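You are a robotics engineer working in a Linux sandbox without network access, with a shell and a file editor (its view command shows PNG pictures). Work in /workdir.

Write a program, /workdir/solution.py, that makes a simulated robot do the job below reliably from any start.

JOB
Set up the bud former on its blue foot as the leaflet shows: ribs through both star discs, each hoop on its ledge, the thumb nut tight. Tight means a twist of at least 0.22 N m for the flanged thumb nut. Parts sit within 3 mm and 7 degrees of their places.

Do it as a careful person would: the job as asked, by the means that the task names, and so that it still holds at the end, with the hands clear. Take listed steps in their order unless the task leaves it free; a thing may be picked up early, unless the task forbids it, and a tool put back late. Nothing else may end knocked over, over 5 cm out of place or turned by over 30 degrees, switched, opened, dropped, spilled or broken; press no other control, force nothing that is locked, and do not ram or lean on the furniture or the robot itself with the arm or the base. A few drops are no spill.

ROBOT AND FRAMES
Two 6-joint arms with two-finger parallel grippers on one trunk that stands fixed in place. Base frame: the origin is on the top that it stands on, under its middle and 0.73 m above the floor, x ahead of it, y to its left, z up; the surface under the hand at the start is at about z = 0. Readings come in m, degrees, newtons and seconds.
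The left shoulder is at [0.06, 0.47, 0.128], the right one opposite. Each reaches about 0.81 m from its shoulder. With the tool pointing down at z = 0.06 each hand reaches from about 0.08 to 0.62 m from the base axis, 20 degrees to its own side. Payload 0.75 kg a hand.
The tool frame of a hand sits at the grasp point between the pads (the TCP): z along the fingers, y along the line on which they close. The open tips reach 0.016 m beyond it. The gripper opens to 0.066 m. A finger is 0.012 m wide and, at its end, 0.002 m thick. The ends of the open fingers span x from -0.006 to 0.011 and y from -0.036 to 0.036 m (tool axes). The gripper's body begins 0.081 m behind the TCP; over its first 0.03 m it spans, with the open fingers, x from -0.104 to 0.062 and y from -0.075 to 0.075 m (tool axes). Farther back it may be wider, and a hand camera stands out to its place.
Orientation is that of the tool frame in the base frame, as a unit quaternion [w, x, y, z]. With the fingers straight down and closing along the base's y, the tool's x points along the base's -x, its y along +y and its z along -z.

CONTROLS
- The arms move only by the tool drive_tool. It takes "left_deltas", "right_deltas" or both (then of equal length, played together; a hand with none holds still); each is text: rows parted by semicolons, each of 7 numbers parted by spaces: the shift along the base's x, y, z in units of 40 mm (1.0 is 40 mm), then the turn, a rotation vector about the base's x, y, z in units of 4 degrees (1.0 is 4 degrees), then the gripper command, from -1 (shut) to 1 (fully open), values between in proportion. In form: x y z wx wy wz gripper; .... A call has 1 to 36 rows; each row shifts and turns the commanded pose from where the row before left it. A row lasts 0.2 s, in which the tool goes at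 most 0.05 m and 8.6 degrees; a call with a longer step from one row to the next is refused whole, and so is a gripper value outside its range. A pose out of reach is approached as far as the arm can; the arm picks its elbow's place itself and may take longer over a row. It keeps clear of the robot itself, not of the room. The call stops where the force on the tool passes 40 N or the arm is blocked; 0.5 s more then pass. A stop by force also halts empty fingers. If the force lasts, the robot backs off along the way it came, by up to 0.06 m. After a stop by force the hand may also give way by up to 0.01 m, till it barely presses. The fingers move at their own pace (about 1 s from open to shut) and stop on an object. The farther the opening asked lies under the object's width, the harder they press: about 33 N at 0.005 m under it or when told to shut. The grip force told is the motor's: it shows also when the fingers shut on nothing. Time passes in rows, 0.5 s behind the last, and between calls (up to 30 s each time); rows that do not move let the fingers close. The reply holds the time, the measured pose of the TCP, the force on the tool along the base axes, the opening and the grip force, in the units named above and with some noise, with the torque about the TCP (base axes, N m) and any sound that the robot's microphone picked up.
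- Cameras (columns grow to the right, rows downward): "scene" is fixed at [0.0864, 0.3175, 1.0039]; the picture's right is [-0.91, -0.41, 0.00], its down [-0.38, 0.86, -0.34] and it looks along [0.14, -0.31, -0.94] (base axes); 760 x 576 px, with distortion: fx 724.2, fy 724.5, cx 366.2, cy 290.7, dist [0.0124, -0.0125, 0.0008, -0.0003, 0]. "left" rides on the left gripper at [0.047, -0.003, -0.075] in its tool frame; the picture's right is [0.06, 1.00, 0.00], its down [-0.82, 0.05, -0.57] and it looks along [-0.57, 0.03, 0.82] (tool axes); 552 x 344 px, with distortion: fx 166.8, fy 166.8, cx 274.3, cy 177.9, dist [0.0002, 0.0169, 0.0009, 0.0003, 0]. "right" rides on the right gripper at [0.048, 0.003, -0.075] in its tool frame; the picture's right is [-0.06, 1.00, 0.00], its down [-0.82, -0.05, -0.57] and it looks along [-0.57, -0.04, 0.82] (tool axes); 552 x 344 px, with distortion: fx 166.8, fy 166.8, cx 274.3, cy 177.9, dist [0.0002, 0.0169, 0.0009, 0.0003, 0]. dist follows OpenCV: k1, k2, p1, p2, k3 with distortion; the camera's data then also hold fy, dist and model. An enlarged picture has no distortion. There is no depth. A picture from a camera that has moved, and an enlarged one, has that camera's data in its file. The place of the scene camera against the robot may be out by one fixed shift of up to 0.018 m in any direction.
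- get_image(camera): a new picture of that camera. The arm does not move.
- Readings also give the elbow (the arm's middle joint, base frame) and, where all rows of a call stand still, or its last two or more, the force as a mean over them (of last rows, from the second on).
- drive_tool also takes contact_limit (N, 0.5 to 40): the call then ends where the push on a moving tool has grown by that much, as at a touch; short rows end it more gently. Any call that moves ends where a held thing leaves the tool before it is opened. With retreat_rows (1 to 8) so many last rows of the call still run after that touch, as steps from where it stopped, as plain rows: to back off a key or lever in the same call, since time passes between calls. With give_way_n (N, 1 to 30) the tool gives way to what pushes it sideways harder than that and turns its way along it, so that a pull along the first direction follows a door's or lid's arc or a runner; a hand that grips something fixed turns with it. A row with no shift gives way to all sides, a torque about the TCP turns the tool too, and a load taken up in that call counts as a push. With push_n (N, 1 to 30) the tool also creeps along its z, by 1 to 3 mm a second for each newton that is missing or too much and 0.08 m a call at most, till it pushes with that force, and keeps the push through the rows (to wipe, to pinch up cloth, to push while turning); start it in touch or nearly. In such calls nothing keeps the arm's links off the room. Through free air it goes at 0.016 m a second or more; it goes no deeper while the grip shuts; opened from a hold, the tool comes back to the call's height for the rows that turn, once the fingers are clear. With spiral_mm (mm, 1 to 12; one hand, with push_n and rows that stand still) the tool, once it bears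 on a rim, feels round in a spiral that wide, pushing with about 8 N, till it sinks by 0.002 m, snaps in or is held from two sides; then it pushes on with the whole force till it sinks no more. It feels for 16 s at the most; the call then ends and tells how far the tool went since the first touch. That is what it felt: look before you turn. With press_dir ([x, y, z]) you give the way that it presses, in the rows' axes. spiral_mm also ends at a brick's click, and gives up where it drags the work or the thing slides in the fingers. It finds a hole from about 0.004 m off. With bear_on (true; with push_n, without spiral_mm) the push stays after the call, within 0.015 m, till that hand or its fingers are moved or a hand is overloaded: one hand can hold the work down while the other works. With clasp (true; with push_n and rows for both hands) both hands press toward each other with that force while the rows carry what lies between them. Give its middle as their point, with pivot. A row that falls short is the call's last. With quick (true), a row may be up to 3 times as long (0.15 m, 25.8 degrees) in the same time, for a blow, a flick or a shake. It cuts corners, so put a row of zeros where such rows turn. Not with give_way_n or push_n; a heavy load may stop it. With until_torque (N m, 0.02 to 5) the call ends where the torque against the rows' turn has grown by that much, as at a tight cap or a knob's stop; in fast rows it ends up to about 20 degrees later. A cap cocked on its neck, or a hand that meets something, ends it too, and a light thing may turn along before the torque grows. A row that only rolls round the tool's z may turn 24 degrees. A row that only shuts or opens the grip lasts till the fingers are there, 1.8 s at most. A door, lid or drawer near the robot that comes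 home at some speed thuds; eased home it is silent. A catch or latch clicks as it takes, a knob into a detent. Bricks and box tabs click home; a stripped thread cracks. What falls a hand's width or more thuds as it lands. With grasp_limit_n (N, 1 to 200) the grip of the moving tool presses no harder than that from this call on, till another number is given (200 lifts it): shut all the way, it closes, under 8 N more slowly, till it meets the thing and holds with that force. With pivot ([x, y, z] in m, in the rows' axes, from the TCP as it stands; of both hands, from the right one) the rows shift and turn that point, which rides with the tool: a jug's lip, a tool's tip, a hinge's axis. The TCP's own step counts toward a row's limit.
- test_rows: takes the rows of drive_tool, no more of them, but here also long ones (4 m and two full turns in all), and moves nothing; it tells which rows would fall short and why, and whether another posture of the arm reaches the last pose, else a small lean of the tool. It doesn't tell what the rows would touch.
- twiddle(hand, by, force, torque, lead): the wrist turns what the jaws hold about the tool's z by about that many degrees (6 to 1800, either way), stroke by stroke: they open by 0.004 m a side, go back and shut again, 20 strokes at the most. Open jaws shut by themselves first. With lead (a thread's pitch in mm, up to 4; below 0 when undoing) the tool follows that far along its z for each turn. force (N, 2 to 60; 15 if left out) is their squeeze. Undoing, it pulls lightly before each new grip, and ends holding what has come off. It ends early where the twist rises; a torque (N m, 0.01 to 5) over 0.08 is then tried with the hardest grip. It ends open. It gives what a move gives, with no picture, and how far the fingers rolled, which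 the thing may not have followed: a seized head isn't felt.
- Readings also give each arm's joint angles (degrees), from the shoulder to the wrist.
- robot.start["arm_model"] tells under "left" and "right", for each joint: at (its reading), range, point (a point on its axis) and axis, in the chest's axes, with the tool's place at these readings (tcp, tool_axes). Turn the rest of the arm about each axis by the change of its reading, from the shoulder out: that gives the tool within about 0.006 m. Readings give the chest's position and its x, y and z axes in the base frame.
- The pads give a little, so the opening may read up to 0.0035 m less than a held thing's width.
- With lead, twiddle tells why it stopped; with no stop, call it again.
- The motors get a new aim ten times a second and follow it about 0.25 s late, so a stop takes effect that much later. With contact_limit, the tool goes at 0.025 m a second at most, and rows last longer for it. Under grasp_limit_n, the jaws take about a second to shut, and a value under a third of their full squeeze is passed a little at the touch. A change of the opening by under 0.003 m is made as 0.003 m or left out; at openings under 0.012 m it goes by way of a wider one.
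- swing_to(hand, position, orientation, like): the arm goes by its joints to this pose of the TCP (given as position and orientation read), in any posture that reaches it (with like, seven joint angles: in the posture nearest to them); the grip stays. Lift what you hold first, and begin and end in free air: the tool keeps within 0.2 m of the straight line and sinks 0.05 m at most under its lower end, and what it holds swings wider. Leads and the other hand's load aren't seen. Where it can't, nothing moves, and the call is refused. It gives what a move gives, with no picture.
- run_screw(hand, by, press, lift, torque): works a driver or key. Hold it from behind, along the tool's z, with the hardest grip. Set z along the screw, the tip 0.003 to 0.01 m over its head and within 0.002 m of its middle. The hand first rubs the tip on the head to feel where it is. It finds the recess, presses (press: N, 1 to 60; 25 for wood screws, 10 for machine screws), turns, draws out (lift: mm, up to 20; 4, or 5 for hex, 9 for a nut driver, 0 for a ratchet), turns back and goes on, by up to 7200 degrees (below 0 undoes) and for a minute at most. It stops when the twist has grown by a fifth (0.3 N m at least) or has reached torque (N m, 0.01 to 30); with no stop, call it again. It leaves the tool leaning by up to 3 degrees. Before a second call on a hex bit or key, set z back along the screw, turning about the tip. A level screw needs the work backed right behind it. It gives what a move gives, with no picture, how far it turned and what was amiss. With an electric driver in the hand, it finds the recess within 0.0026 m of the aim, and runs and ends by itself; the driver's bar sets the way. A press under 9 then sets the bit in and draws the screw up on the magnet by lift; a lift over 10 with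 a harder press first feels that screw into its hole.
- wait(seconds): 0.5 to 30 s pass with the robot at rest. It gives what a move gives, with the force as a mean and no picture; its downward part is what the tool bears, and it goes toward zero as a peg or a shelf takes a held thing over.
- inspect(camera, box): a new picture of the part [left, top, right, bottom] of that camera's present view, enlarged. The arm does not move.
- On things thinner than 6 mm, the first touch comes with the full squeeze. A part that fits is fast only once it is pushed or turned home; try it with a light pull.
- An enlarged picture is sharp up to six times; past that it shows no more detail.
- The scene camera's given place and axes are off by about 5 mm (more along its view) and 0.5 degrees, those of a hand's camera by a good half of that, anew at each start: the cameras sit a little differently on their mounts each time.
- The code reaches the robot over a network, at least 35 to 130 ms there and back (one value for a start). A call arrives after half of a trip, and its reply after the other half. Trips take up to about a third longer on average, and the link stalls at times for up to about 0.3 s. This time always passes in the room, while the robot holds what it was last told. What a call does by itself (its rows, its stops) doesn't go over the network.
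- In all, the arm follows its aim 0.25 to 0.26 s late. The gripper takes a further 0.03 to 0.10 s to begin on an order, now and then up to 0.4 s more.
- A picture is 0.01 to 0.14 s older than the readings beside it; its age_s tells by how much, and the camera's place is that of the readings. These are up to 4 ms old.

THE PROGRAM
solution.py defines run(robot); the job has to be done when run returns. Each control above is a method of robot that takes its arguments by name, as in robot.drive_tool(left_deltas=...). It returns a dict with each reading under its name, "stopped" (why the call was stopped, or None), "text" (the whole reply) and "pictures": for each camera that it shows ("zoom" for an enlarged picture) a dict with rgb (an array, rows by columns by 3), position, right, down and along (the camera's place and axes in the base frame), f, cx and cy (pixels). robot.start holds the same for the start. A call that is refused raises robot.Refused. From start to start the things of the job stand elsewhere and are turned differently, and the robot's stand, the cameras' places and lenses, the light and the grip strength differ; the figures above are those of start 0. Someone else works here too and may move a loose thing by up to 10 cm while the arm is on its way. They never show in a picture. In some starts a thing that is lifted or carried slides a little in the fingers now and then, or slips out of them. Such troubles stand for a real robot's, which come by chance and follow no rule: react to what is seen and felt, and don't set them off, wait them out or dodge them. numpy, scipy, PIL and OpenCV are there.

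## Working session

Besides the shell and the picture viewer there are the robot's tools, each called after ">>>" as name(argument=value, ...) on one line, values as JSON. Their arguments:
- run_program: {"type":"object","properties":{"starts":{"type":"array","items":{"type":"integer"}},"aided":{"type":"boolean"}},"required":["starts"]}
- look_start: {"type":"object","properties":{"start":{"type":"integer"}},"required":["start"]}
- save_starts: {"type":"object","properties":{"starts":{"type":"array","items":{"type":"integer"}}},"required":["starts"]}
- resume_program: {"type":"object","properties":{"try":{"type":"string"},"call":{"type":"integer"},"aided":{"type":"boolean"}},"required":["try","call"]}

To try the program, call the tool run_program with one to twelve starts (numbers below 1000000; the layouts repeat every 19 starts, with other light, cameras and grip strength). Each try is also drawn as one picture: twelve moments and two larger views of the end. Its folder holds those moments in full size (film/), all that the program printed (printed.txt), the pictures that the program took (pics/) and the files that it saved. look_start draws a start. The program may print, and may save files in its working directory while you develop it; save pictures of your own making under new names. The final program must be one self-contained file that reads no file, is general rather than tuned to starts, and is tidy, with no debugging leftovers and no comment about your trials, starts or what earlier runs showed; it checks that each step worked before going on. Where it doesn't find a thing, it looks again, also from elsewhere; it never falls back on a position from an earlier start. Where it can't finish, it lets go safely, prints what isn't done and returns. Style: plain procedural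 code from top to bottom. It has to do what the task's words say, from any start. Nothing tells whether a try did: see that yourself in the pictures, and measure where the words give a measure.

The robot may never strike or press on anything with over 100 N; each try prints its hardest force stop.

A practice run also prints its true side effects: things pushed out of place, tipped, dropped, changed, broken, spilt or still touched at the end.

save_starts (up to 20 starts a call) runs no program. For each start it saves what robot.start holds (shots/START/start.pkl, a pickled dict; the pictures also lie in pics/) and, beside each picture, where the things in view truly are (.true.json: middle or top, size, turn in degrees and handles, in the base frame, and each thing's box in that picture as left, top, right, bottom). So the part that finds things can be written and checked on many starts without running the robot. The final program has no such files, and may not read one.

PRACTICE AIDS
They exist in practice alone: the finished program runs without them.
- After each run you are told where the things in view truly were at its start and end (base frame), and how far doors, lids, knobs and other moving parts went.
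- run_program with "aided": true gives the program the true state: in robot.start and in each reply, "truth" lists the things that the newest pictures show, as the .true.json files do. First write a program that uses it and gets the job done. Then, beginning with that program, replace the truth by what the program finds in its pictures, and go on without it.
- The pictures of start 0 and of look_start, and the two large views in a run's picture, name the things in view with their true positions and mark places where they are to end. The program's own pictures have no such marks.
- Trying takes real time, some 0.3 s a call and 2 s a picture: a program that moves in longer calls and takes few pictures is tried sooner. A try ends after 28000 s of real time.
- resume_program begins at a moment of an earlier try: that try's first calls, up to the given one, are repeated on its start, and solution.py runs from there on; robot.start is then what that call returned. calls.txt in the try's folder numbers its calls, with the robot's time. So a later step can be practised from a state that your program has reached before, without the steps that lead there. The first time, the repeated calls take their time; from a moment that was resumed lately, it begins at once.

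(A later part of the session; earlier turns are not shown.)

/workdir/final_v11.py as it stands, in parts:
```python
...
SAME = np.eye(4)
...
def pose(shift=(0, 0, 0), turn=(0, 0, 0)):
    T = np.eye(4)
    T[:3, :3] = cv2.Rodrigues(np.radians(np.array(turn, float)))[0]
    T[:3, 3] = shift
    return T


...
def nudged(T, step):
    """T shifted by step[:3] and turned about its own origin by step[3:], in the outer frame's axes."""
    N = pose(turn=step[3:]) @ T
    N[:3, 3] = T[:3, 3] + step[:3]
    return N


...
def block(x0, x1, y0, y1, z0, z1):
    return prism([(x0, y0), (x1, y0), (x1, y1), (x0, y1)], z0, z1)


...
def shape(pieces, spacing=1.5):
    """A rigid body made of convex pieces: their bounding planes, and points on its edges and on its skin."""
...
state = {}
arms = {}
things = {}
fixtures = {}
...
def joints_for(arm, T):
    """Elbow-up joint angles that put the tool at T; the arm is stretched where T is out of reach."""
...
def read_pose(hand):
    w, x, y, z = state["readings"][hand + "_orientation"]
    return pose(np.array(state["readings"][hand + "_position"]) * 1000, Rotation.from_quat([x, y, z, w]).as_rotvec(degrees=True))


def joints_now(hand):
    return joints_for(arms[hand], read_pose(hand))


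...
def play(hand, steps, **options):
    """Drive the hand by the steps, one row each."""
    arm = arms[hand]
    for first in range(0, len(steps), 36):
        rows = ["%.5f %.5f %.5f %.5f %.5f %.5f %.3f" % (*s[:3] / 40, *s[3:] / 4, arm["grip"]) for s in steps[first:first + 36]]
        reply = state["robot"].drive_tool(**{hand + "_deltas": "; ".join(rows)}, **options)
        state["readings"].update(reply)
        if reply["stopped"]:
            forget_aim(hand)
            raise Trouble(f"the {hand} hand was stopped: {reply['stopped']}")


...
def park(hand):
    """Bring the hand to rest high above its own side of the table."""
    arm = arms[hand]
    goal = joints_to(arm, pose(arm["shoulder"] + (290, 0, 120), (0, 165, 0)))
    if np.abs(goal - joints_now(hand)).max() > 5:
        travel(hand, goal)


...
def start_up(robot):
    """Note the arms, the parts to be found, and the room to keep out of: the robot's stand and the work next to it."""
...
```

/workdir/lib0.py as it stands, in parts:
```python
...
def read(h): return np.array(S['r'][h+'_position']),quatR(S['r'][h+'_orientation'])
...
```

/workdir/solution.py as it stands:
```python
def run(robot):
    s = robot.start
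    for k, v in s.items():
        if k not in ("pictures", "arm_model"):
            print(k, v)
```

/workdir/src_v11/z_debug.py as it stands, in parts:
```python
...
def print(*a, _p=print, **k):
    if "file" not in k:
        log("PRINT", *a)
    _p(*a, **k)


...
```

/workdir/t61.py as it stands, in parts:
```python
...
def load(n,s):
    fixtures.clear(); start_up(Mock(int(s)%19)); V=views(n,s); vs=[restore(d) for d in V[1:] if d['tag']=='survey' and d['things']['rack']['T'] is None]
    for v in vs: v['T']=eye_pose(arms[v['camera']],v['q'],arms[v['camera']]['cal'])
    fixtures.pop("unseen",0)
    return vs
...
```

>>> resume_program(try="039_start184", call=3)

```text
start 184: the program ran to its end; ended at 14 s after 0 calls; force stops 0; side effects: none; picture: runs/041_start184/film.png
truly, at the start (base frame, m): plywood rib middle [0.227, 0.123, 0.082], turned -97.0 degrees; plywood rib middle [0.262, 0.119, 0.082], turned -97.0 degrees; plywood rib middle [0.298, 0.114, 0.082], turned -97.0 degrees; plywood rib middle [0.334, 0.11, 0.082], turned -97.0 degrees; plywood rib middle [0.369, 0.105, 0.082], turned -97.0 degrees; plywood rib middle [0.405, 0.101, 0.082], turned -97.0 degrees; plywood rib middle [0.441, 0.097, 0.082], turned -97.0 degrees; plywood rib middle [0.477, 0.092, 0.082], turned -97.0 degrees; short sleeve middle [0.213, -0.04, 0.018], turned -112.0 degrees; wide star disc middle [0.216, 0.303, 0.028], turned 164.0 degrees; long sleeve middle [0.146, 0.034, 0.026], turned 133.0 degrees; narrow star disc middle [0.414, 0.247, 0.028], turned 164.0 degrees; large former hoop middle [0.201, -0.225, 0.03], turned -175.0 degrees; middle former hoop middle [0.358, -0.211, 0.03], turned -175.0 degrees; small former hoop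 middle [0.201, -0.225, 0.03], turned -175.0 degrees; flanged thumb nut middle [0.147, 0.148, 0.01], turned -179.0 degrees
truly, at the end (base frame, m): plywood rib middle [0.227, 0.123, 0.082], turned -97.0 degrees; plywood rib middle [0.262, 0.119, 0.082], turned -97.0 degrees; plywood rib middle [0.298, 0.114, 0.082], turned -97.0 degrees; plywood rib middle [0.334, 0.11, 0.082], turned -97.0 degrees; plywood rib middle [0.369, 0.105, 0.082], turned -97.0 degrees; plywood rib middle [0.405, 0.101, 0.082], turned -97.0 degrees; plywood rib middle [0.441, 0.097, 0.082], turned -97.0 degrees; plywood rib middle [0.477, 0.092, 0.082], turned -97.0 degrees; short sleeve middle [0.213, -0.04, 0.018], turned -112.0 degrees; wide star disc middle [0.216, 0.303, 0.028], turned 164.0 degrees; long sleeve middle [0.146, 0.034, 0.026], turned 133.0 degrees; narrow star disc middle [0.414, 0.247, 0.028], turned 164.0 degrees; large former hoop middle [0.201, -0.225, 0.03], turned -175.0 degrees; middle former hoop middle [0.358, -0.211, 0.03], turned -175.0 degrees; small former hoop middle [0.201, -0.225, 0.03], turned -175.0 degrees; flanged thumb nut middle [0.147, 0.148, 0.01], turned -179.0 degrees
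stopped None
text clock: 13.6
left_position: [0.3488, 0.4701, 0.2555]
left_orientation: [0.141, 0.0, 0.99, -0.005]
left_contact_force: [-0.9, -0.5, -1.4]
left_torque: [0.03, 0.0, 0.04]
left_grip_width: 0.0661
left_finger_force: 0.0
left_joint angles: [-0.6, -23.7, 0.0, 109.8, 0.8, 77.7, -0.6]
left_elbow: [-0.006, 0.4692, 0.427]
right_position: [0.5409, -0.4388, 0.3387]
right_orientation: [0.091, -0.002, 0.996, 0.017]
right_contact_force: [-7.3, 0.3, -8.6]
right_torque: [0.03, 0.27, 0.06]
right_grip_width: 0.0661
right_finger_force: 0.1
right_joint angles: [3.1, 41.4, 0.0, 1.1, 1.8, 127.1, 4.2]
right_elbow: [0.3033, -0.4568, 0.314]
right hand out of reach, approached as far as the arm can: row 1 (row 1: joint 3, 5 at its end (1 is at the shoulder); short by 0.011 m and 1.0 degrees)
right joints allow a turn about the tool's z of: [0.0, 0.0]
chest position: [-0.0001, -0.0002, 0.1281]
chest axes: [[1.0, 0.0, 0.0], [0.0, 1.0, 0.0], [0.0, 0.0, 1.0]]
stops so far: 1
clock 13.6
left_position [0.3488, 0.4701, 0.2555]
left_orientation [0.141, 0.0, 0.99, -0.005]
left_contact_force [-0.9, -0.5, -1.4]
left_torque [0.03, 0.0, 0.04]
left_grip_width 0.0661
left_finger_force 0.0
left_joint angles [-0.6, -23.7, 0.0, 109.8, 0.8, 77.7, -0.6]
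left_elbow [-0.006, 0.4692, 0.427]
right_position [0.5409, -0.4388, 0.3387]
right_orientation [0.091, -0.002, 0.996, 0.017]
right_contact_force [-7.3, 0.3, -8.6]
right_torque [0.03, 0.27, 0.06]
right_grip_width 0.0661
right_finger_force 0.1
right_joint angles [3.1, 41.4, 0.0, 1.1, 1.8, 127.1, 4.2]
right_elbow [0.3033, -0.4568, 0.314]
right hand out of reach, approached as far as the arm can row 1 (row 1: joint 3, 5 at its end (1 is at the shoulder); short by 0.011 m and 1.0 degrees)
right joints allow a turn about the tool's z of [0.0, 0.0]
chest position [-0.0001, -0.0002, 0.1281]
chest axes [[1.0, 0.0, 0.0], [0.0, 1.0, 0.0], [0.0, 0.0, 1.0]]
stops so far 1
```

>>> resume_program(try="039_start184", call=2)

```text
start 184: the program ran to its end; ended at 13 s after 0 calls; force stops 0; side effects: none; picture: runs/042_start184/film.png
truly, at the start (base frame, m): plywood rib middle [0.227, 0.123, 0.082], turned -97.0 degrees; plywood rib middle [0.262, 0.119, 0.082], turned -97.0 degrees; plywood rib middle [0.298, 0.114, 0.082], turned -97.0 degrees; plywood rib middle [0.334, 0.11, 0.082], turned -97.0 degrees; plywood rib middle [0.369, 0.105, 0.082], turned -97.0 degrees; plywood rib middle [0.405, 0.101, 0.082], turned -97.0 degrees; plywood rib middle [0.441, 0.097, 0.082], turned -97.0 degrees; plywood rib middle [0.477, 0.092, 0.082], turned -97.0 degrees; short sleeve middle [0.213, -0.04, 0.018], turned -112.0 degrees; wide star disc middle [0.216, 0.303, 0.028], turned 164.0 degrees; long sleeve middle [0.146, 0.034, 0.026], turned 133.0 degrees; narrow star disc middle [0.414, 0.247, 0.028], turned 164.0 degrees; large former hoop middle [0.201, -0.225, 0.03], turned -175.0 degrees; middle former hoop middle [0.358, -0.211, 0.03],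 turned -175.0 degrees; small former hoop middle [0.201, -0.225, 0.03], turned -175.0 degrees; flanged thumb nut middle [0.147, 0.148, 0.01], turned -179.0 degrees
truly, at the end (base frame, m): plywood rib middle [0.227, 0.123, 0.082], turned -97.0 degrees; plywood rib middle [0.262, 0.119, 0.082], turned -97.0 degrees; plywood rib middle [0.298, 0.114, 0.082], turned -97.0 degrees; plywood rib middle [0.334, 0.11, 0.082], turned -97.0 degrees; plywood rib middle [0.369, 0.105, 0.082], turned -97.0 degrees; plywood rib middle [0.405, 0.101, 0.082], turned -97.0 degrees; plywood rib middle [0.441, 0.097, 0.082], turned -97.0 degrees; plywood rib middle [0.477, 0.092, 0.082], turned -97.0 degrees; short sleeve middle [0.213, -0.04, 0.018], turned -112.0 degrees; wide star disc middle [0.216, 0.303, 0.028], turned 164.0 degrees; long sleeve middle [0.146, 0.034, 0.026], turned 133.0 degrees; narrow star disc middle [0.414, 0.247, 0.028], turned 164.0 degrees; large former hoop middle [0.201, -0.225, 0.03], turned -175.0 degrees; middle former hoop middle [0.358, -0.211, 0.03], turned -175.0 degrees; small former hoop middle [0.201, -0.225, 0.03], turned -175.0 degrees; flanged thumb nut middle [0.147, 0.148, 0.01], turned -179.0 degrees
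stopped stopped in row 31 (right hand): the arm was blocked; the commanded pose is now the measured one
text clock: 12.7
left_position: [0.3488, 0.4701, 0.2555]
left_orientation: [0.141, 0.0, 0.99, -0.005]
left_contact_force: [-1.0, -0.5, -1.4]
left_torque: [0.03, 0.0, 0.04]
left_grip_width: 0.0661
left_finger_force: 0.0
left_joint angles: [-0.6, -23.8, 0.0, 109.8, 0.8, 77.7, -0.6]
left_elbow: [-0.006, 0.4692, 0.427]
right_position: [0.5409, -0.4388, 0.3388]
right_orientation: [0.091, -0.002, 0.996, 0.017]
right_contact_force: [-8.0, 0.3, -9.2]
right_torque: [0.03, 0.29, 0.06]
right_grip_width: 0.0661
right_finger_force: 0.1
right_joint angles: [3.1, 41.4, 0.0, 1.0, 1.8, 127.1, 4.2]
right_elbow: [0.3033, -0.4568, 0.314]
right joints allow a turn about the tool's z of: [0.0, 0.0]
chest position: [-0.0001, -0.0002, 0.1281]
chest axes: [[1.0, 0.0, 0.0], [0.0, 1.0, 0.0], [0.0, 0.0, 1.0]]
stops so far: 1
stopped in row 31 (right hand): the arm was blocked; the commanded pose is now the measured one
clock 12.7
left_position [0.3488, 0.4701, 0.2555]
left_orientation [0.141, 0.0, 0.99, -0.005]
left_contact_force [-1.0, -0.5, -1.4]
left_torque [0.03, 0.0, 0.04]
left_grip_width 0.0661
left_finger_force 0.0
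left_joint angles [-0.6, -23.8, 0.0, 109.8, 0.8, 77.7, -0.6]
left_elbow [-0.006, 0.4692, 0.427]
right_position [0.5409, -0.4388, 0.3388]
right_orientation [0.091, -0.002, 0.996, 0.017]
right_contact_force [-8.0, 0.3, -9.2]
right_torque [0.03, 0.29, 0.06]
right_grip_width 0.0661
right_finger_force 0.1
right_joint angles [3.1, 41.4, 0.0, 1.0, 1.8, 127.1, 4.2]
right_elbow [0.3033, -0.4568, 0.314]
right joints allow a turn about the tool's z of [0.0, 0.0]
chest position [-0.0001, -0.0002, 0.1281]
chest axes [[1.0, 0.0, 0.0], [0.0, 1.0, 0.0], [0.0, 0.0, 1.0]]
stops so far 1
stopped in row 31 (right hand) the arm was blocked; the commanded pose is now the measured one
```

```bash
cd /workdir && cat runs/042_start184/printed.txt | head -30; cat > t95.py <<'E'
import pickle, sys, numpy as np
np.set_printoptions(precision=1,suppress=True,linewidth=200)
src=open('final_v11.py').read()
exec(src)
start=pickle.load(open('shots/%s/start.pkl'%sys.argv[1],'rb'))
print({k:v for k,v in start.items() if 'joint' in k or 'position' in k or 'orient' in k})
class R: pass
r=R(); r.start=start
start_up(r)
things["foot"]["T"]=pose((320,0,0))
fixtures["unseen"] = shape([block(40, 540, -330, 440, 0, 165)], 8), SAME
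def play(hand, steps, **o):
    T=read_pose(hand)
    for s in steps:
        T=nudged(T,s)
        print(hand, s, T[:3,3], joints_for(arms[hand],T))
    p=T[:3,3]/1000; x,y,z,w=Rotation.from_matrix(T[:3,:3]).as_quat()
    state['readings'][hand+'_position']=p; state['readings'][hand+'_orientation']=[w,x,y,z]
for hand in arms:
    print(hand, joints_now(hand))
    park(hand)
E
python3 t95.py 184
```

```text
stopped stopped in row 31 (right hand): the arm was blocked; the commanded pose is now the measured one
text clock: 12.7
left_position: [0.3488, 0.4701, 0.2555]
left_orientation: [0.141, 0.0, 0.99, -0.005]
left_contact_force: [-1.0, -0.5, -1.4]
left_torque: [0.03, 0.0, 0.04]
left_grip_width: 0.0661
left_finger_force: 0.0
left_joint angles: [-0.6, -23.8, 0.0, 109.8, 0.8, 77.7, -0.6]
left_elbow: [-0.006, 0.4692, 0.427]
right_position: [0.5409, -0.4388, 0.3388]
right_orientation: [0.091, -0.002, 0.996, 0.017]
right_contact_force: [-8.0, 0.3, -9.2]
right_torque: [0.03, 0.29, 0.06]
right_grip_width: 0.0661
right_finger_force: 0.1
right_joint angles: [3.1, 41.4, 0.0, 1.0, 1.8, 127.1, 4.2]
right_elbow: [0.3033, -0.4568, 0.314]
right joints allow a turn about the tool's z of: [0.0, 0.0]
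chest position: [-0.0001, -0.0002, 0.1281]
chest axes: [[1.0, 0.0, 0.0], [0.0, 1.0, 0.0], [0.0, 0.0, 1.0]]
stops so far: 1
stopped in row 31 (right hand): the arm was blocked; the commanded pose is now the measured one
clock 12.7
left_position [0.3488, 0.4701, 0.2555]
left_orientation [0.141, 0.0, 0.99, -0.005]
left_contact_force [-1.0, -0.5, -1.4]
left_torque [0.03, 0.0, 0.04]
left_grip_width 0.0661
left_finger_force 0.0
{'left_position': [0.315, 0.2758, 0.2471], 'left_orientation': [-0.004, 0.002, 1.0, 0.004], 'left_joint angles': [37.3, -7.0, 0.0, 94.3, 0.0, 93.2, 37.1], 'right_position': [0.3529, -0.0271, 0.2171], 'right_orientation': [-0.002, 0.0, 1.0, -0.003], 'right_joint angles': [56.5, 51.0, 0.0, 9.8, 0.0, 119.6, 56.4], 'chest position': [-0.0001, -0.0002, 0.1281]}
left [-37.3   4.3  83.1   0.1  93.3 -37.1]
left [ 1.7  8.8 10.9 -1.6 -2.2 -0.1] [316.7 284.6 258. ] [-35.8   1.9  83.5   0.1  92.4 -35.6]
left [ 3.2  6.4  0.1 -0.3 -0.5  0. ] [319.9 291.  258.1] [-34.6   1.4  84.1   0.1  91.9 -34.3]
left [ 3.1  6.5  0.1 -0.2 -0.5  0. ] [323.  297.5 258.2] [-33.3   0.8  84.6   0.1  91.4 -33. ]
left [ 3.   6.4  0.  -0.2 -0.5  0. ] [326.  303.9 258.2] [-32.    0.3  85.2   0.   90.8 -31.7]
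left [ 2.8  6.6  0.1 -0.2 -0.5  0. ] [328.8 310.5 258.3] [-30.7  -0.2  85.7   0.   90.3 -30.4]
left [ 5.  13.1  0.  -0.4 -1.   0. ] [333.8 323.6 258.3] [-28.1  -1.3  86.9   0.   89.2 -27.9]
left [ 4.4 13.3  0.1 -0.2 -1.1  0. ] [338.2 336.9 258.4] [-25.5  -2.4  87.9   0.   88.1 -25.3]
left [ 3.8 13.4 -0.  -0.2 -1.1  0. ] [342.  350.3 258.4] [-23.   -3.5  89.    0.   87.  -22.8]
left [ 4.5 20.1 -0.1 -0.1 -1.7  0.1] [346.5 370.4 258.3] [-19.1  -5.   90.7  -0.   85.4 -18.9]
left [ 3.1 20.3 -0.2  0.1 -1.7  0.1] [349.6 390.7 258.1] [-15.2  -6.7  92.3  -0.   83.7 -15.1]
left [ 1.6 20.3 -0.3  0.4 -1.7  0.1] [351.2 411.  257.8] [-11.4  -8.3  94.   -0.   82.1 -11.3]
left [ 0.4 13.5 -0.2  0.4 -1.2  0.1] [351.6 424.5 257.6] [-8.8 -9.3 95.1 -0.  81.  -8.7]
left [-0.3 13.3 -0.3  0.5 -1.1  0.1] [351.3 437.8 257.3] [ -6.2 -10.4  96.2  -0.   79.9  -6.1]
left [-0.9 13.2 -0.3  0.6 -1.1  0.1] [350.4 451.  257. ] [ -3.7 -11.5  97.3  -0.   78.8  -3.6]
left [-0.7  6.7 -0.1  0.3 -0.5  0.1] [349.7 457.7 256.9] [ -2.4 -12.   97.9  -0.   78.3  -2.3]
left [-0.8  6.5 -0.2  0.3 -0.5  0.1] [348.9 464.2 256.7] [ -1.1 -12.5  98.4  -0.   77.8  -1. ]
left [-1.   6.5 -0.2  0.4 -0.5  0.1] [347.9 470.7 256.5] [  0.2 -13.1  99.   -0.   77.2   0.3]
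left [ 0. -0.  0.  0.  0.  0.] [347.9 470.7 256.5] [  0.2 -13.1  99.   -0.   77.2   0.3]
left [ 0. -0.  0.  0.  0.  0.] [347.9 470.7 256.5] [  0.2 -13.1  99.   -0.   77.2   0.3]
left [ 2.2 -0.9 -2.5 -0.   0.8  0.1] [350.1 469.8 254. ] [ -0.  -12.2  98.6   0.   77.5   0. ]
right [ 56.5  61.4   0.2   0.  118.8  56.5]
right [ 4.5 -9.1 28.8  2.7 -1.9  0.1] [357.4 -36.2 245.9] [ 55.6  58.3   0.2   0.  118.6  55.5]
right [ 5.  -5.   2.8  0.1 -0.1 -0. ] [362.4 -41.2 248.7] [ 54.8  56.6   3.    0.  117.3  54.8]
right [ 5.  -5.1  2.8  0.1 -0.1 -0. ] [367.4 -46.3 251.5] [ 54.   55.8   4.1   0.  116.9  54. ]
right [ 4.8 -5.2  2.7  0.1 -0.2 -0. ] [372.2 -51.5 254.2] [ 53.3  54.8   5.4  -0.  116.3  53.2]
right [ 4.7 -5.3  2.6  0.1 -0.2 -0. ] [376.9 -56.8 256.8] [ 52.5  53.8   6.8  -0.  115.8  52.5]
right [  9.  -11.1   5.1   0.2  -0.3   0. ] [385.9 -67.9 261.9] [ 51.   51.8   9.6  -0.  114.6  50.9]
right [  8.3 -11.4   4.9   0.2  -0.3  -0. ] [394.2 -79.3 266.8] [ 49.5  49.8  12.3   0.  113.4  49.4]
right [  7.8 -11.8   4.7   0.2  -0.4  -0. ] [402.  -91.1 271.5] [ 47.9  47.9  14.9  -0.  112.4  47.9]
right [ 10.6 -18.4   6.4   0.3  -0.6  -0. ] [ 412.6 -109.5  277.9] [ 45.6  45.   18.9  -0.  110.7  45.6]
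right [  9.2 -19.1   5.8   0.2  -0.6  -0. ] [ 421.8 -128.6  283.7] [ 43.3  42.   22.9  -0.  109.   43.3]
right [ 10.  -26.2   6.8   0.3  -0.8  -0. ] [ 431.8 -154.8  290.5] [ 40.3  38.1  28.2  -0.  106.8  40.2]
right [  7.5 -27.    5.6   0.2  -0.8  -0. ] [ 439.3 -181.8  296.1] [ 37.2  34.3  33.6  -0.  104.6  37.2]
right [  4.9 -27.4   4.4   0.1  -0.9  -0. ] [ 444.2 -209.2  300.5] [ 34.2  30.4  38.9  -0.  102.4  34.1]
right [  2.3 -27.5   3.1   0.   -0.9  -0. ] [ 446.5 -236.7  303.6] [ 31.1  26.5  44.2   0.  100.1  31.1]
right [ -0.3 -27.5   1.7  -0.1  -0.9  -0. ] [ 446.2 -264.2  305.3] [28.1 22.6 49.6 -0.  97.9 28. ]
right [ -2.6 -27.    0.5  -0.1  -0.9  -0.1] [ 443.6 -291.2  305.8] [25.  18.8 54.9 -0.  95.7 25. ]
right [ -5.  -26.3  -1.   -0.2  -0.9  -0.1] [ 438.6 -317.5  304.8] [22.  14.9 60.2  0.  93.4 21.9]
right [ -7.2 -25.5  -2.3  -0.3  -0.9  -0.1] [ 431.4 -343.   302.5] [18.9 11.  65.6  0.  91.2 18.8]
right [ -9.3 -24.4  -3.7  -0.4  -0.9  -0.1] [ 422.1 -367.4  298.8] [15.8  7.2 70.9  0.  88.9 15.8]
right [-11.1 -23.1  -5.1  -0.5  -0.9  -0.1] [ 411.  -390.5  293.7] [12.8  3.3 76.3  0.  86.7 12.7]
right [-12.7 -21.6  -6.5  -0.6  -0.9  -0.1] [ 398.3 -412.1  287.2] [ 9.7 -0.5 81.6  0.  84.5  9.7]
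right [-10.6 -15.2  -5.8  -0.5  -0.7  -0.1] [ 387.7 -427.3  281.4] [ 7.5 -3.5 85.6 -0.  82.8  7.4]
right [-11.2 -14.3  -6.6  -0.5  -0.6  -0.1] [ 376.5 -441.6  274.8] [ 5.2 -6.3 89.6 -0.  81.1  5.1]
right [-7.9 -9.  -4.8 -0.4 -0.4 -0.1] [ 368.6 -450.6  270. ] [ 3.6 -8.3 92.3  0.  80.   3.6]
right [-8.1 -8.6 -5.1 -0.4 -0.4 -0.1] [ 360.5 -459.2  264.9] [  2.1 -10.2  94.9   0.   78.9   2. ]
right [-4.2 -4.1 -2.7 -0.2 -0.2 -0. ] [ 356.3 -463.3  262.2] [  1.3 -11.2  96.3   0.   78.4   1.3]
right [-4.2 -4.  -2.8 -0.2 -0.2 -0. ] [ 352.1 -467.3  259.4] [  0.6 -12.1  97.6   0.   77.8   0.5]
right [-4.2 -3.9 -2.9 -0.2 -0.2 -0. ] [ 347.9 -471.2  256.5] [ -0.2 -13.1  99.    0.   77.2  -0.3]
right [ 0.  0. -0. -0.  0.  0.] [ 347.9 -471.2  256.5] [ -0.2 -13.1  99.    0.   77.2  -0.3]
right [ 0.  0. -0. -0.  0.  0.] [ 347.9 -471.2  256.5] [ -0.2 -13.1  99.    0.   77.2  -0.3]
right [ 2.2  1.  -2.5  0.1  0.8 -0.1] [ 350.1 -470.2  254. ] [ -0.  -12.2  98.6   0.   77.5   0. ]
```

```bash
cd /workdir && cp final_v11.py solution.py && python3 - <<'E'
import pickle,glob
r=[]
for f in glob.glob('shots/*/start.pkl'):
    s=pickle.load(open(f,'rb')); r.append((s['right_joint angles'][3],s['left_joint angles'][3],f.split('/')[1]))
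print(len(r),sorted(r)[:12], sorted(r,key=lambda x:x[1])[:3])
E
awk '$2>1040 && $2<1330' runs/039_start175/calls.txt | tr '\n' ';' | sed 's/ s / /g; s/drive_tool/D/g; s/inspect/I/g'; echo; ls runs/039_start175/film; python3 - <<'E'
import json,glob,numpy as np
np.set_printoptions(precision=3,suppress=True,linewidth=200)
fs=sorted(glob.glob('/workdir/runs/039_start175/pics/*.json'),key=lambda f:int(f.split('/')[-1].split('_')[0]))
print(len(fs))
for k,f in enumerate(fs):
    d=json.load(open(f))
    if 240<k<310: print(k,f.split('/')[-1], np.array(d['position']), np.array(d['along']), round(d['f']))
E
```

```text
29 [(9.8, 94.3, '184'), (14.3, 72.9, '13'), (21.7, 83.2, '5'), (25.2, 88.4, '12'), (30.0, 92.9, '175'), (30.2, 99.5, '10'), (31.6, 88.7, '4'), (34.3, 73.6, '157'), (35.9, 75.1, '158'), (36.7, 79.5, '14'), (38.7, 71.6, '7'), (42.1, 84.4, '167')] [(63.5, 66.1, '3'), (63.7, 70.9, '11'), (38.7, 71.6, '7')]
502 1048.0 D;503 1055.0 D;504 1055.1 I;505 1055.3 I;506 1055.4 I;507 1055.7 I;508 1057.8 D;509 1063.8 D;510 1063.8 I;511 1063.9 I;512 1065.7 D;513 1067.6 D;514 1069.4 D;515 1074.6 D;516 1074.6 I;517 1074.7 I;518 1076.7 D;519 1076.8 I;520 1076.8 I;521 1080.1 D;522 1080.2 I;523 1080.3 I;524 1082.2 D;525 1083.6 D;526 1084.6 D;527 1088.4 D;528 1088.4 I;529 1088.6 I;530 1110.3 D;531 1112.7 D;532 1114.0 D;533 1118.6 D;534 1118.7 I;535 1122.1 D;536 1122.2 I;537 1124.8 D;538 1126.0 D;539 1133.8 D;540 1136.0 D;541 1144.7 D;542 1146.7 D;543 1148.1 D;544 1149.9 D;545 1153.5 D;546 1153.5 I;547 1153.8 I;548 1160.1 D;549 1160.2 I;550 1161.0 I;551 1161.2 I;552 1169.1 D;553 1173.1 D;554 1173.2 I;555 1176.4 D;556 1176.5 I;557 1179.7 D;558 1179.7 I;559 1199.2 D;560 1199.3 I;561 1203.5 D;562 1203.6 I;563 1207.2 D;564 1207.3 I;565 1211.7 D;566 1211.8 I;567 1216.0 D;568 1216.0 I;569 1219.9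 D;570 1220.0 I;571 1224.2 D;572 1231.1 D;573 1231.1 I;574 1235.2 D;575 1235.2 I;576 1238.9 D;577 1238.9 I;578 1243.2 D;579 1243.2 I;580 1246.9 D;581 1246.9 I;582 1251.2 D;583 1251.2 I;584 1275.7 D;585 1282.3 D;586 1282.4 I;587 1286.7 D;588 1286.7 I;589 1290.5 D;590 1290.6 I;591 1294.8 D;592 1294.9 I;593 1298.7 D;594 1298.8 I;595 1303.4 D;596 1303.5 I;597 1309.6 D;598 1316.7 D;599 1316.7 I;600 1321.0 D;601 1321.0 I;602 1324.8 D;603 1324.9 I;604 1328.9 D;605 1329.0 I;
00_0s.png
01_56s.png
02_121s.png
03_229s.png
04_380s.png
05_591s.png
06_980s.png
07_1207s.png
08_1512s.png
09_1899s.png
10_2361s.png
11_2834s.png
473
241 617_zoom.json [0.389 0.268 0.355] [ 0.619 -0.327 -0.715] 389
242 619_zoom.json [0.436 0.41  0.373] [ 0.558 -0.038 -0.829] 389
243 621_zoom.json [0.286 0.418 0.374] [ 0.561 -0.084 -0.823] 389
244 623_zoom.json [0.18  0.403 0.381] [ 0.42  -0.022 -0.907] 390
245 626_zoom.json [ 0.145 -0.096  0.36 ] [ 0.232  0.676 -0.7  ] 397
246 628_zoom.json [ 0.251 -0.133  0.332] [ 0.465  0.686 -0.56 ] 394
247 630_zoom.json [ 0.337 -0.151  0.294] [ 0.641  0.649 -0.409] 394
248 632_zoom.json [ 0.391 -0.224  0.361] [ 0.618  0.364 -0.696] 395
249 634_zoom.json [ 0.3   -0.197  0.378] [ 0.446  0.386 -0.808] 395
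250 636_zoom.json [ 0.154 -0.212  0.378] [ 0.274  0.521 -0.808] 395
251 640_zoom.json [0.078 0.166 0.373] [ 0.076 -0.555 -0.828] 389
252 642_zoom.json [0.22  0.159 0.372] [ 0.3   -0.475 -0.827] 389
253 644_zoom.json [0.312 0.197 0.355] [ 0.504 -0.485 -0.715] 389
254 646_zoom.json [0.341 0.33  0.375] [ 0.523 -0.204 -0.828] 390
255 648_zoom.json [0.25  0.301 0.381] [ 0.339 -0.235 -0.911] 390
256 650_zoom.json [0.089 0.235 0.374] [ 0.082 -0.234 -0.969] 389
257 653_zoom.json [ 0.073 -0.138  0.378] [ 0.1    0.577 -0.81 ] 397
258 655_zoom.json [ 0.218 -0.128  0.377] [ 0.314  0.493 -0.811] 395
259 657_zoom.json [ 0.311 -0.169  0.361] [ 0.518  0.5   -0.694] 397
260 659_zoom.json [ 0.339 -0.284  0.378] [ 0.531  0.257 -0.808] 397
261 661_zoom.json [ 0.224 -0.312  0.379] [ 0.277  0.512 -0.813] 397
262 663_zoom.json [ 0.082 -0.186  0.378] [ 0.107  0.258 -0.96 ] 397
263 666_zoom.json [0.249 0.148 0.365] [ 0.415 -0.63  -0.656] 272
264 667_zoom.json [0.249 0.148 0.365] [ 0.415 -0.63  -0.656] 485
265 668_zoom.json [0.249 0.148 0.365] [ 0.415 -0.63  -0.656] 483
266 671_zoom.json [0.331 0.179 0.355] [ 0.506 -0.478 -0.718] 389
267 673_zoom.json [0.273 0.198 0.374] [ 0.384 -0.415 -0.825] 390
268 675_zoom.json [0.251 0.135 0.355] [ 0.38  -0.584 -0.717] 387
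269 677_zoom.json [0.181 0.201 0.38 ] [ 0.214 -0.355 -0.91 ] 389
270 679_zoom.json [0.303 0.245 0.373] [ 0.441 -0.344 -0.829] 389
271 681_zoom.json [0.39  0.268 0.355] [ 0.616 -0.328 -0.716] 389
272 683_zoom.json [0.435 0.409 0.373] [ 0.56  -0.039 -0.828] 389
273 685_zoom.json [0.285 0.417 0.375] [ 0.562 -0.087 -0.823] 389
274 687_zoom.json [0.179 0.402 0.382] [ 0.424 -0.02  -0.906] 390
275 691_zoom.json [ 0.145 -0.098  0.36 ] [ 0.23   0.676 -0.7  ] 397
276 693_zoom.json [ 0.25  -0.132  0.333] [ 0.467  0.684 -0.56 ] 395
277 695_zoom.json [ 0.336 -0.151  0.294] [ 0.64   0.648 -0.412] 395
278 697_zoom.json [ 0.39  -0.222  0.361] [ 0.617  0.362 -0.699] 397
279 699_zoom.json [ 0.301 -0.198  0.378] [ 0.444  0.384 -0.81 ] 395
280 701_zoom.json [ 0.153 -0.212  0.377] [ 0.273  0.521 -0.809] 395
281 704_zoom.json [0.078 0.166 0.374] [ 0.081 -0.555 -0.828] 390
282 706_zoom.json [0.221 0.16  0.372] [ 0.301 -0.477 -0.826] 389
283 708_zoom.json [0.312 0.197 0.355] [ 0.505 -0.485 -0.714] 389
284 710_zoom.json [0.342 0.33  0.373] [ 0.525 -0.208 -0.826] 389
285 712_zoom.json [0.251 0.3   0.38 ] [ 0.34  -0.234 -0.911] 389
286 715_zoom.json [0.089 0.236 0.375] [ 0.083 -0.238 -0.968] 390
287 718_zoom.json [ 0.073 -0.138  0.378] [ 0.101  0.576 -0.811] 397
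288 720_zoom.json [ 0.216 -0.128  0.377] [ 0.315  0.491 -0.812] 397
289 722_zoom.json [ 0.312 -0.167  0.36 ] [ 0.516  0.5   -0.696] 395
290 724_zoom.json [ 0.34  -0.282  0.378] [ 0.531  0.256 -0.807] 395
291 726_zoom.json [ 0.225 -0.312  0.378] [ 0.273  0.514 -0.813] 395
292 728_zoom.json [ 0.083 -0.186  0.378] [ 0.104  0.259 -0.96 ] 395
293 730_zoom.json [0.249 0.148 0.365] [ 0.414 -0.628 -0.658] 272
294 731_zoom.json [0.249 0.148 0.365] [ 0.415 -0.628 -0.658] 485
295 732_zoom.json [0.249 0.148 0.365] [ 0.415 -0.628 -0.658] 483
296 735_zoom.json [0.332 0.179 0.354] [ 0.507 -0.474 -0.72 ] 387
297 737_zoom.json [0.273 0.197 0.373] [ 0.386 -0.415 -0.824] 389
298 740_zoom.json [0.25  0.136 0.355] [ 0.38  -0.583 -0.718] 389
299 742_zoom.json [0.18  0.203 0.381] [ 0.216 -0.356 -0.909] 390
300 744_zoom.json [0.304 0.245 0.373] [ 0.442 -0.345 -0.828] 389
301 746_zoom.json [0.389 0.267 0.357] [ 0.615 -0.324 -0.719] 390
302 748_zoom.json [0.435 0.409 0.372] [ 0.56  -0.039 -0.828] 389
303 750_zoom.json [0.285 0.416 0.374] [ 0.564 -0.087 -0.822] 389
304 752_zoom.json [0.179 0.402 0.381] [ 0.423 -0.021 -0.906] 390
305 755_zoom.json [ 0.144 -0.097  0.36 ] [ 0.231  0.676 -0.7  ] 397
306 757_zoom.json [ 0.25  -0.133  0.333] [ 0.467  0.685 -0.56 ] 397
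307 759_zoom.json [ 0.334 -0.151  0.292] [ 0.638  0.647 -0.417] 397
308 761_zoom.json [ 0.39  -0.222  0.361] [ 0.619  0.361 -0.698] 397
309 763_zoom.json [ 0.3   -0.197  0.378] [ 0.447  0.383 -0.808] 395
```

```bash
cd /workdir && cat > sheet.py <<'E'
import sys,glob,json,cv2,numpy as np
run=sys.argv[1]; a,b=int(sys.argv[2]),int(sys.argv[3]); W=int(sys.argv[4]) if len(sys.argv)>4 else 640
fs=sorted(glob.glob('/workdir/runs/%s/pics/*_zoom.png'%run),key=lambda f:int(f.split('/')[-1].split('_')[0]))
ims=[]
for f in fs:
    n=int(f.split('/')[-1].split('_')[0])
    if a<=n<=b:
        im=cv2.imread(f); im=cv2.resize(im,(W,int(W*0.625)),interpolation=cv2.INTER_AREA); cv2.putText(im,str(n),(5,22),0,0.7,(0,255,255),2); ims.append(im)
        d=json.load(open(f[:-3]+'json')); print(n,np.round(d['position'],3),np.round(d['along'],2),round(d['f']))
c=max(1,1920//W)
while len(ims)%c: ims.append(np.zeros_like(ims[0]))
cv2.imwrite('/workdir/sheet.png',np.vstack([np.hstack(ims[i:i+c]) for i in range(0,len(ims),c)]))
E
python3 sheet.py 039_start175 527 566
```

```text
527 [0.052 0.156 0.119] [ 0.8  -0.52  0.29] 524
529 [ 0.222 -0.068  0.141] [ 0.67  0.62 -0.41] 237
530 [0.052 0.156 0.119] [ 0.8  -0.52  0.29] 507
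535 [ 0.204 -0.084  0.176] [ 0.68  0.62 -0.38] 305
536 [0.052 0.156 0.119] [ 0.8  -0.52  0.29] 504
541 [0.192 0.14  0.223] [ 0.03 -0.23 -0.97] 334
542 [0.192 0.14  0.223] [ 0.03 -0.23 -0.97] 372
544 [0.191 0.151 0.191] [ 0.03 -0.23 -0.97] 331
550 [0.192 0.156 0.205] [ 0.03 -0.23 -0.97] 295
551 [0.192 0.156 0.205] [ 0.03 -0.23 -0.97] 171
554 [0.26  0.079 0.194] [-0.12  0.13 -0.98] 171
555 [0.26  0.079 0.194] [-0.12  0.13 -0.98] 171
556 [ 0.106 -0.088  0.264] [ 0.82  0.52 -0.23] 550
557 [0.26  0.079 0.194] [-0.12  0.13 -0.98] 416
560 [0.275 0.068 0.194] [-0.12  0.13 -0.98] 171
561 [ 0.106 -0.088  0.265] [ 0.82  0.52 -0.23] 566
566 [0.284 0.058 0.195] [-0.12  0.13 -0.98] 171
```

View /workdir/sheet.png

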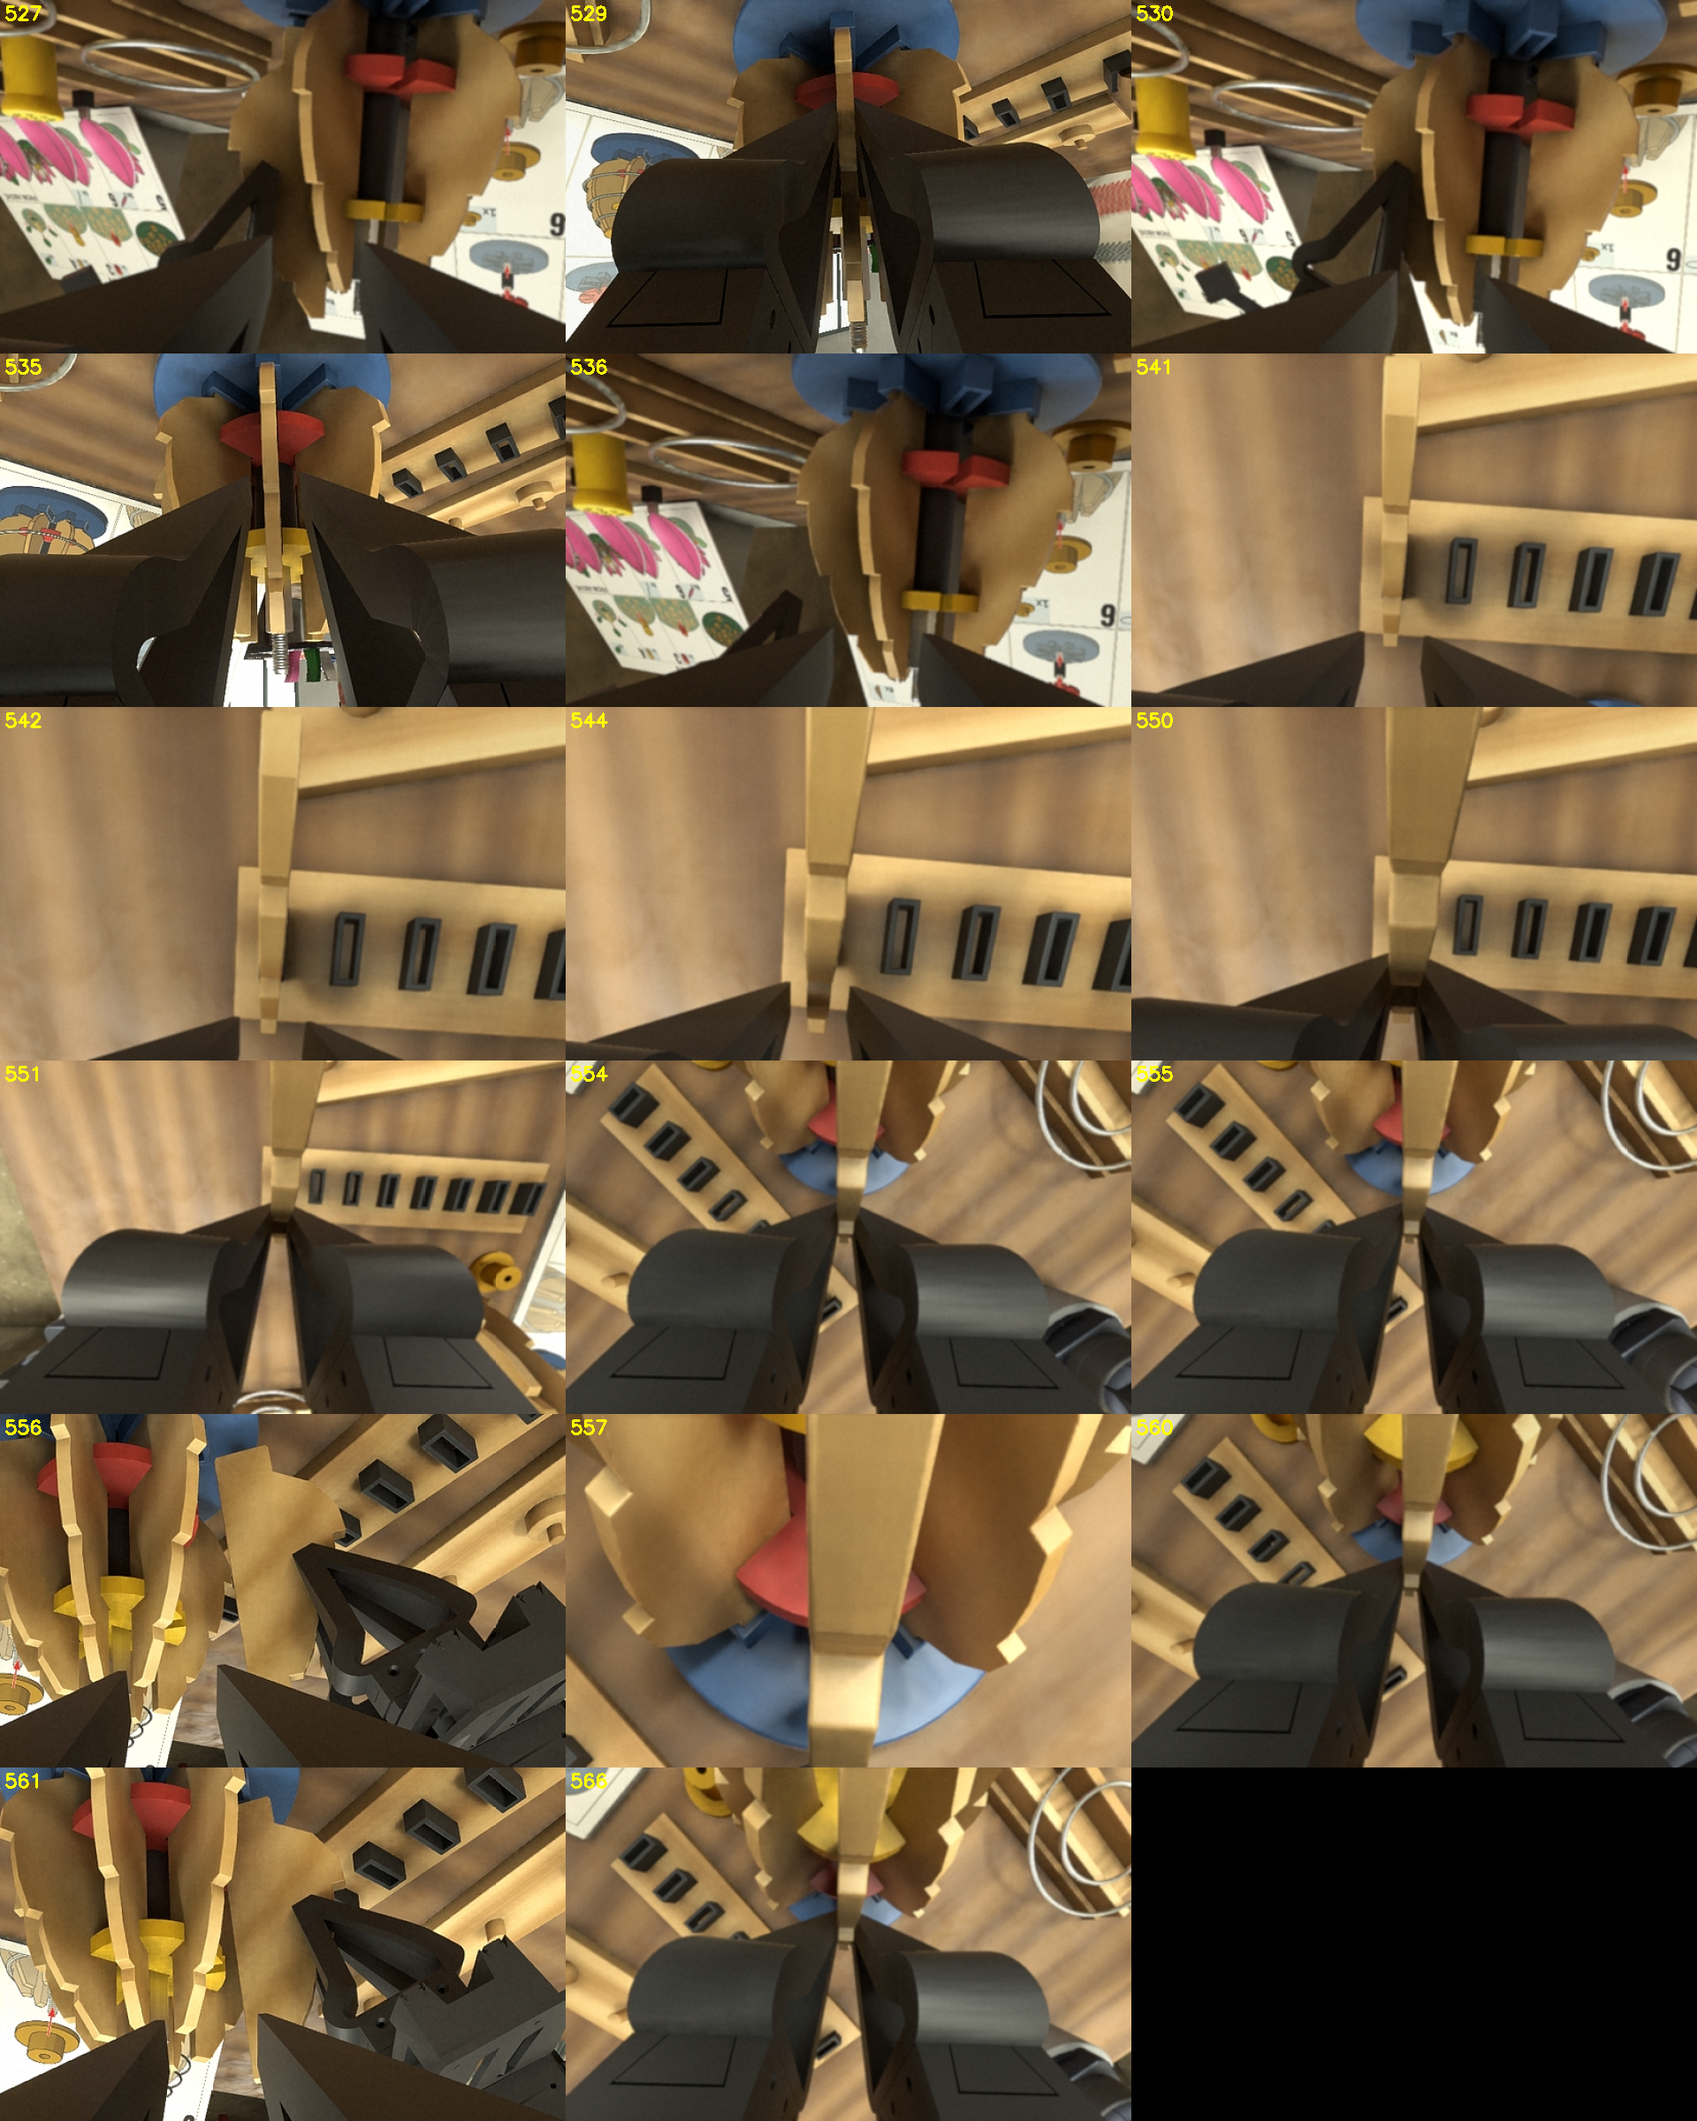

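```bash
cd /workdir && python3 sheet.py 039_start175 576 612 560
```

```text
579 [0.282 0.066 0.218] [-0.16  0.16 -0.97] 171
580 [ 0.107 -0.089  0.266] [ 0.82  0.52 -0.23] 584
585 [ 0.078 -0.07   0.154] [ 0.71 -0.02 -0.71] 298
587 [ 0.083 -0.08   0.122] [ 0.71 -0.01 -0.7 ] 277
598 [ 0.339 -0.045  0.33 ] [-0.37  0.56 -0.74] 360
599 [ 0.339 -0.045  0.33 ] [-0.37  0.56 -0.74] 356
601 [0.241 0.165 0.413] [ 0.42 -0.63 -0.66] 314
602 [0.241 0.165 0.413] [ 0.42 -0.63 -0.66] 566
603 [0.241 0.165 0.413] [ 0.42 -0.63 -0.66] 562
606 [0.33  0.18  0.353] [ 0.51 -0.48 -0.72] 387
608 [0.273 0.198 0.375] [ 0.39 -0.41 -0.82] 390
610 [0.252 0.136 0.355] [ 0.38 -0.58 -0.72] 387
612 [0.181 0.201 0.381] [ 0.22 -0.35 -0.91] 389
```

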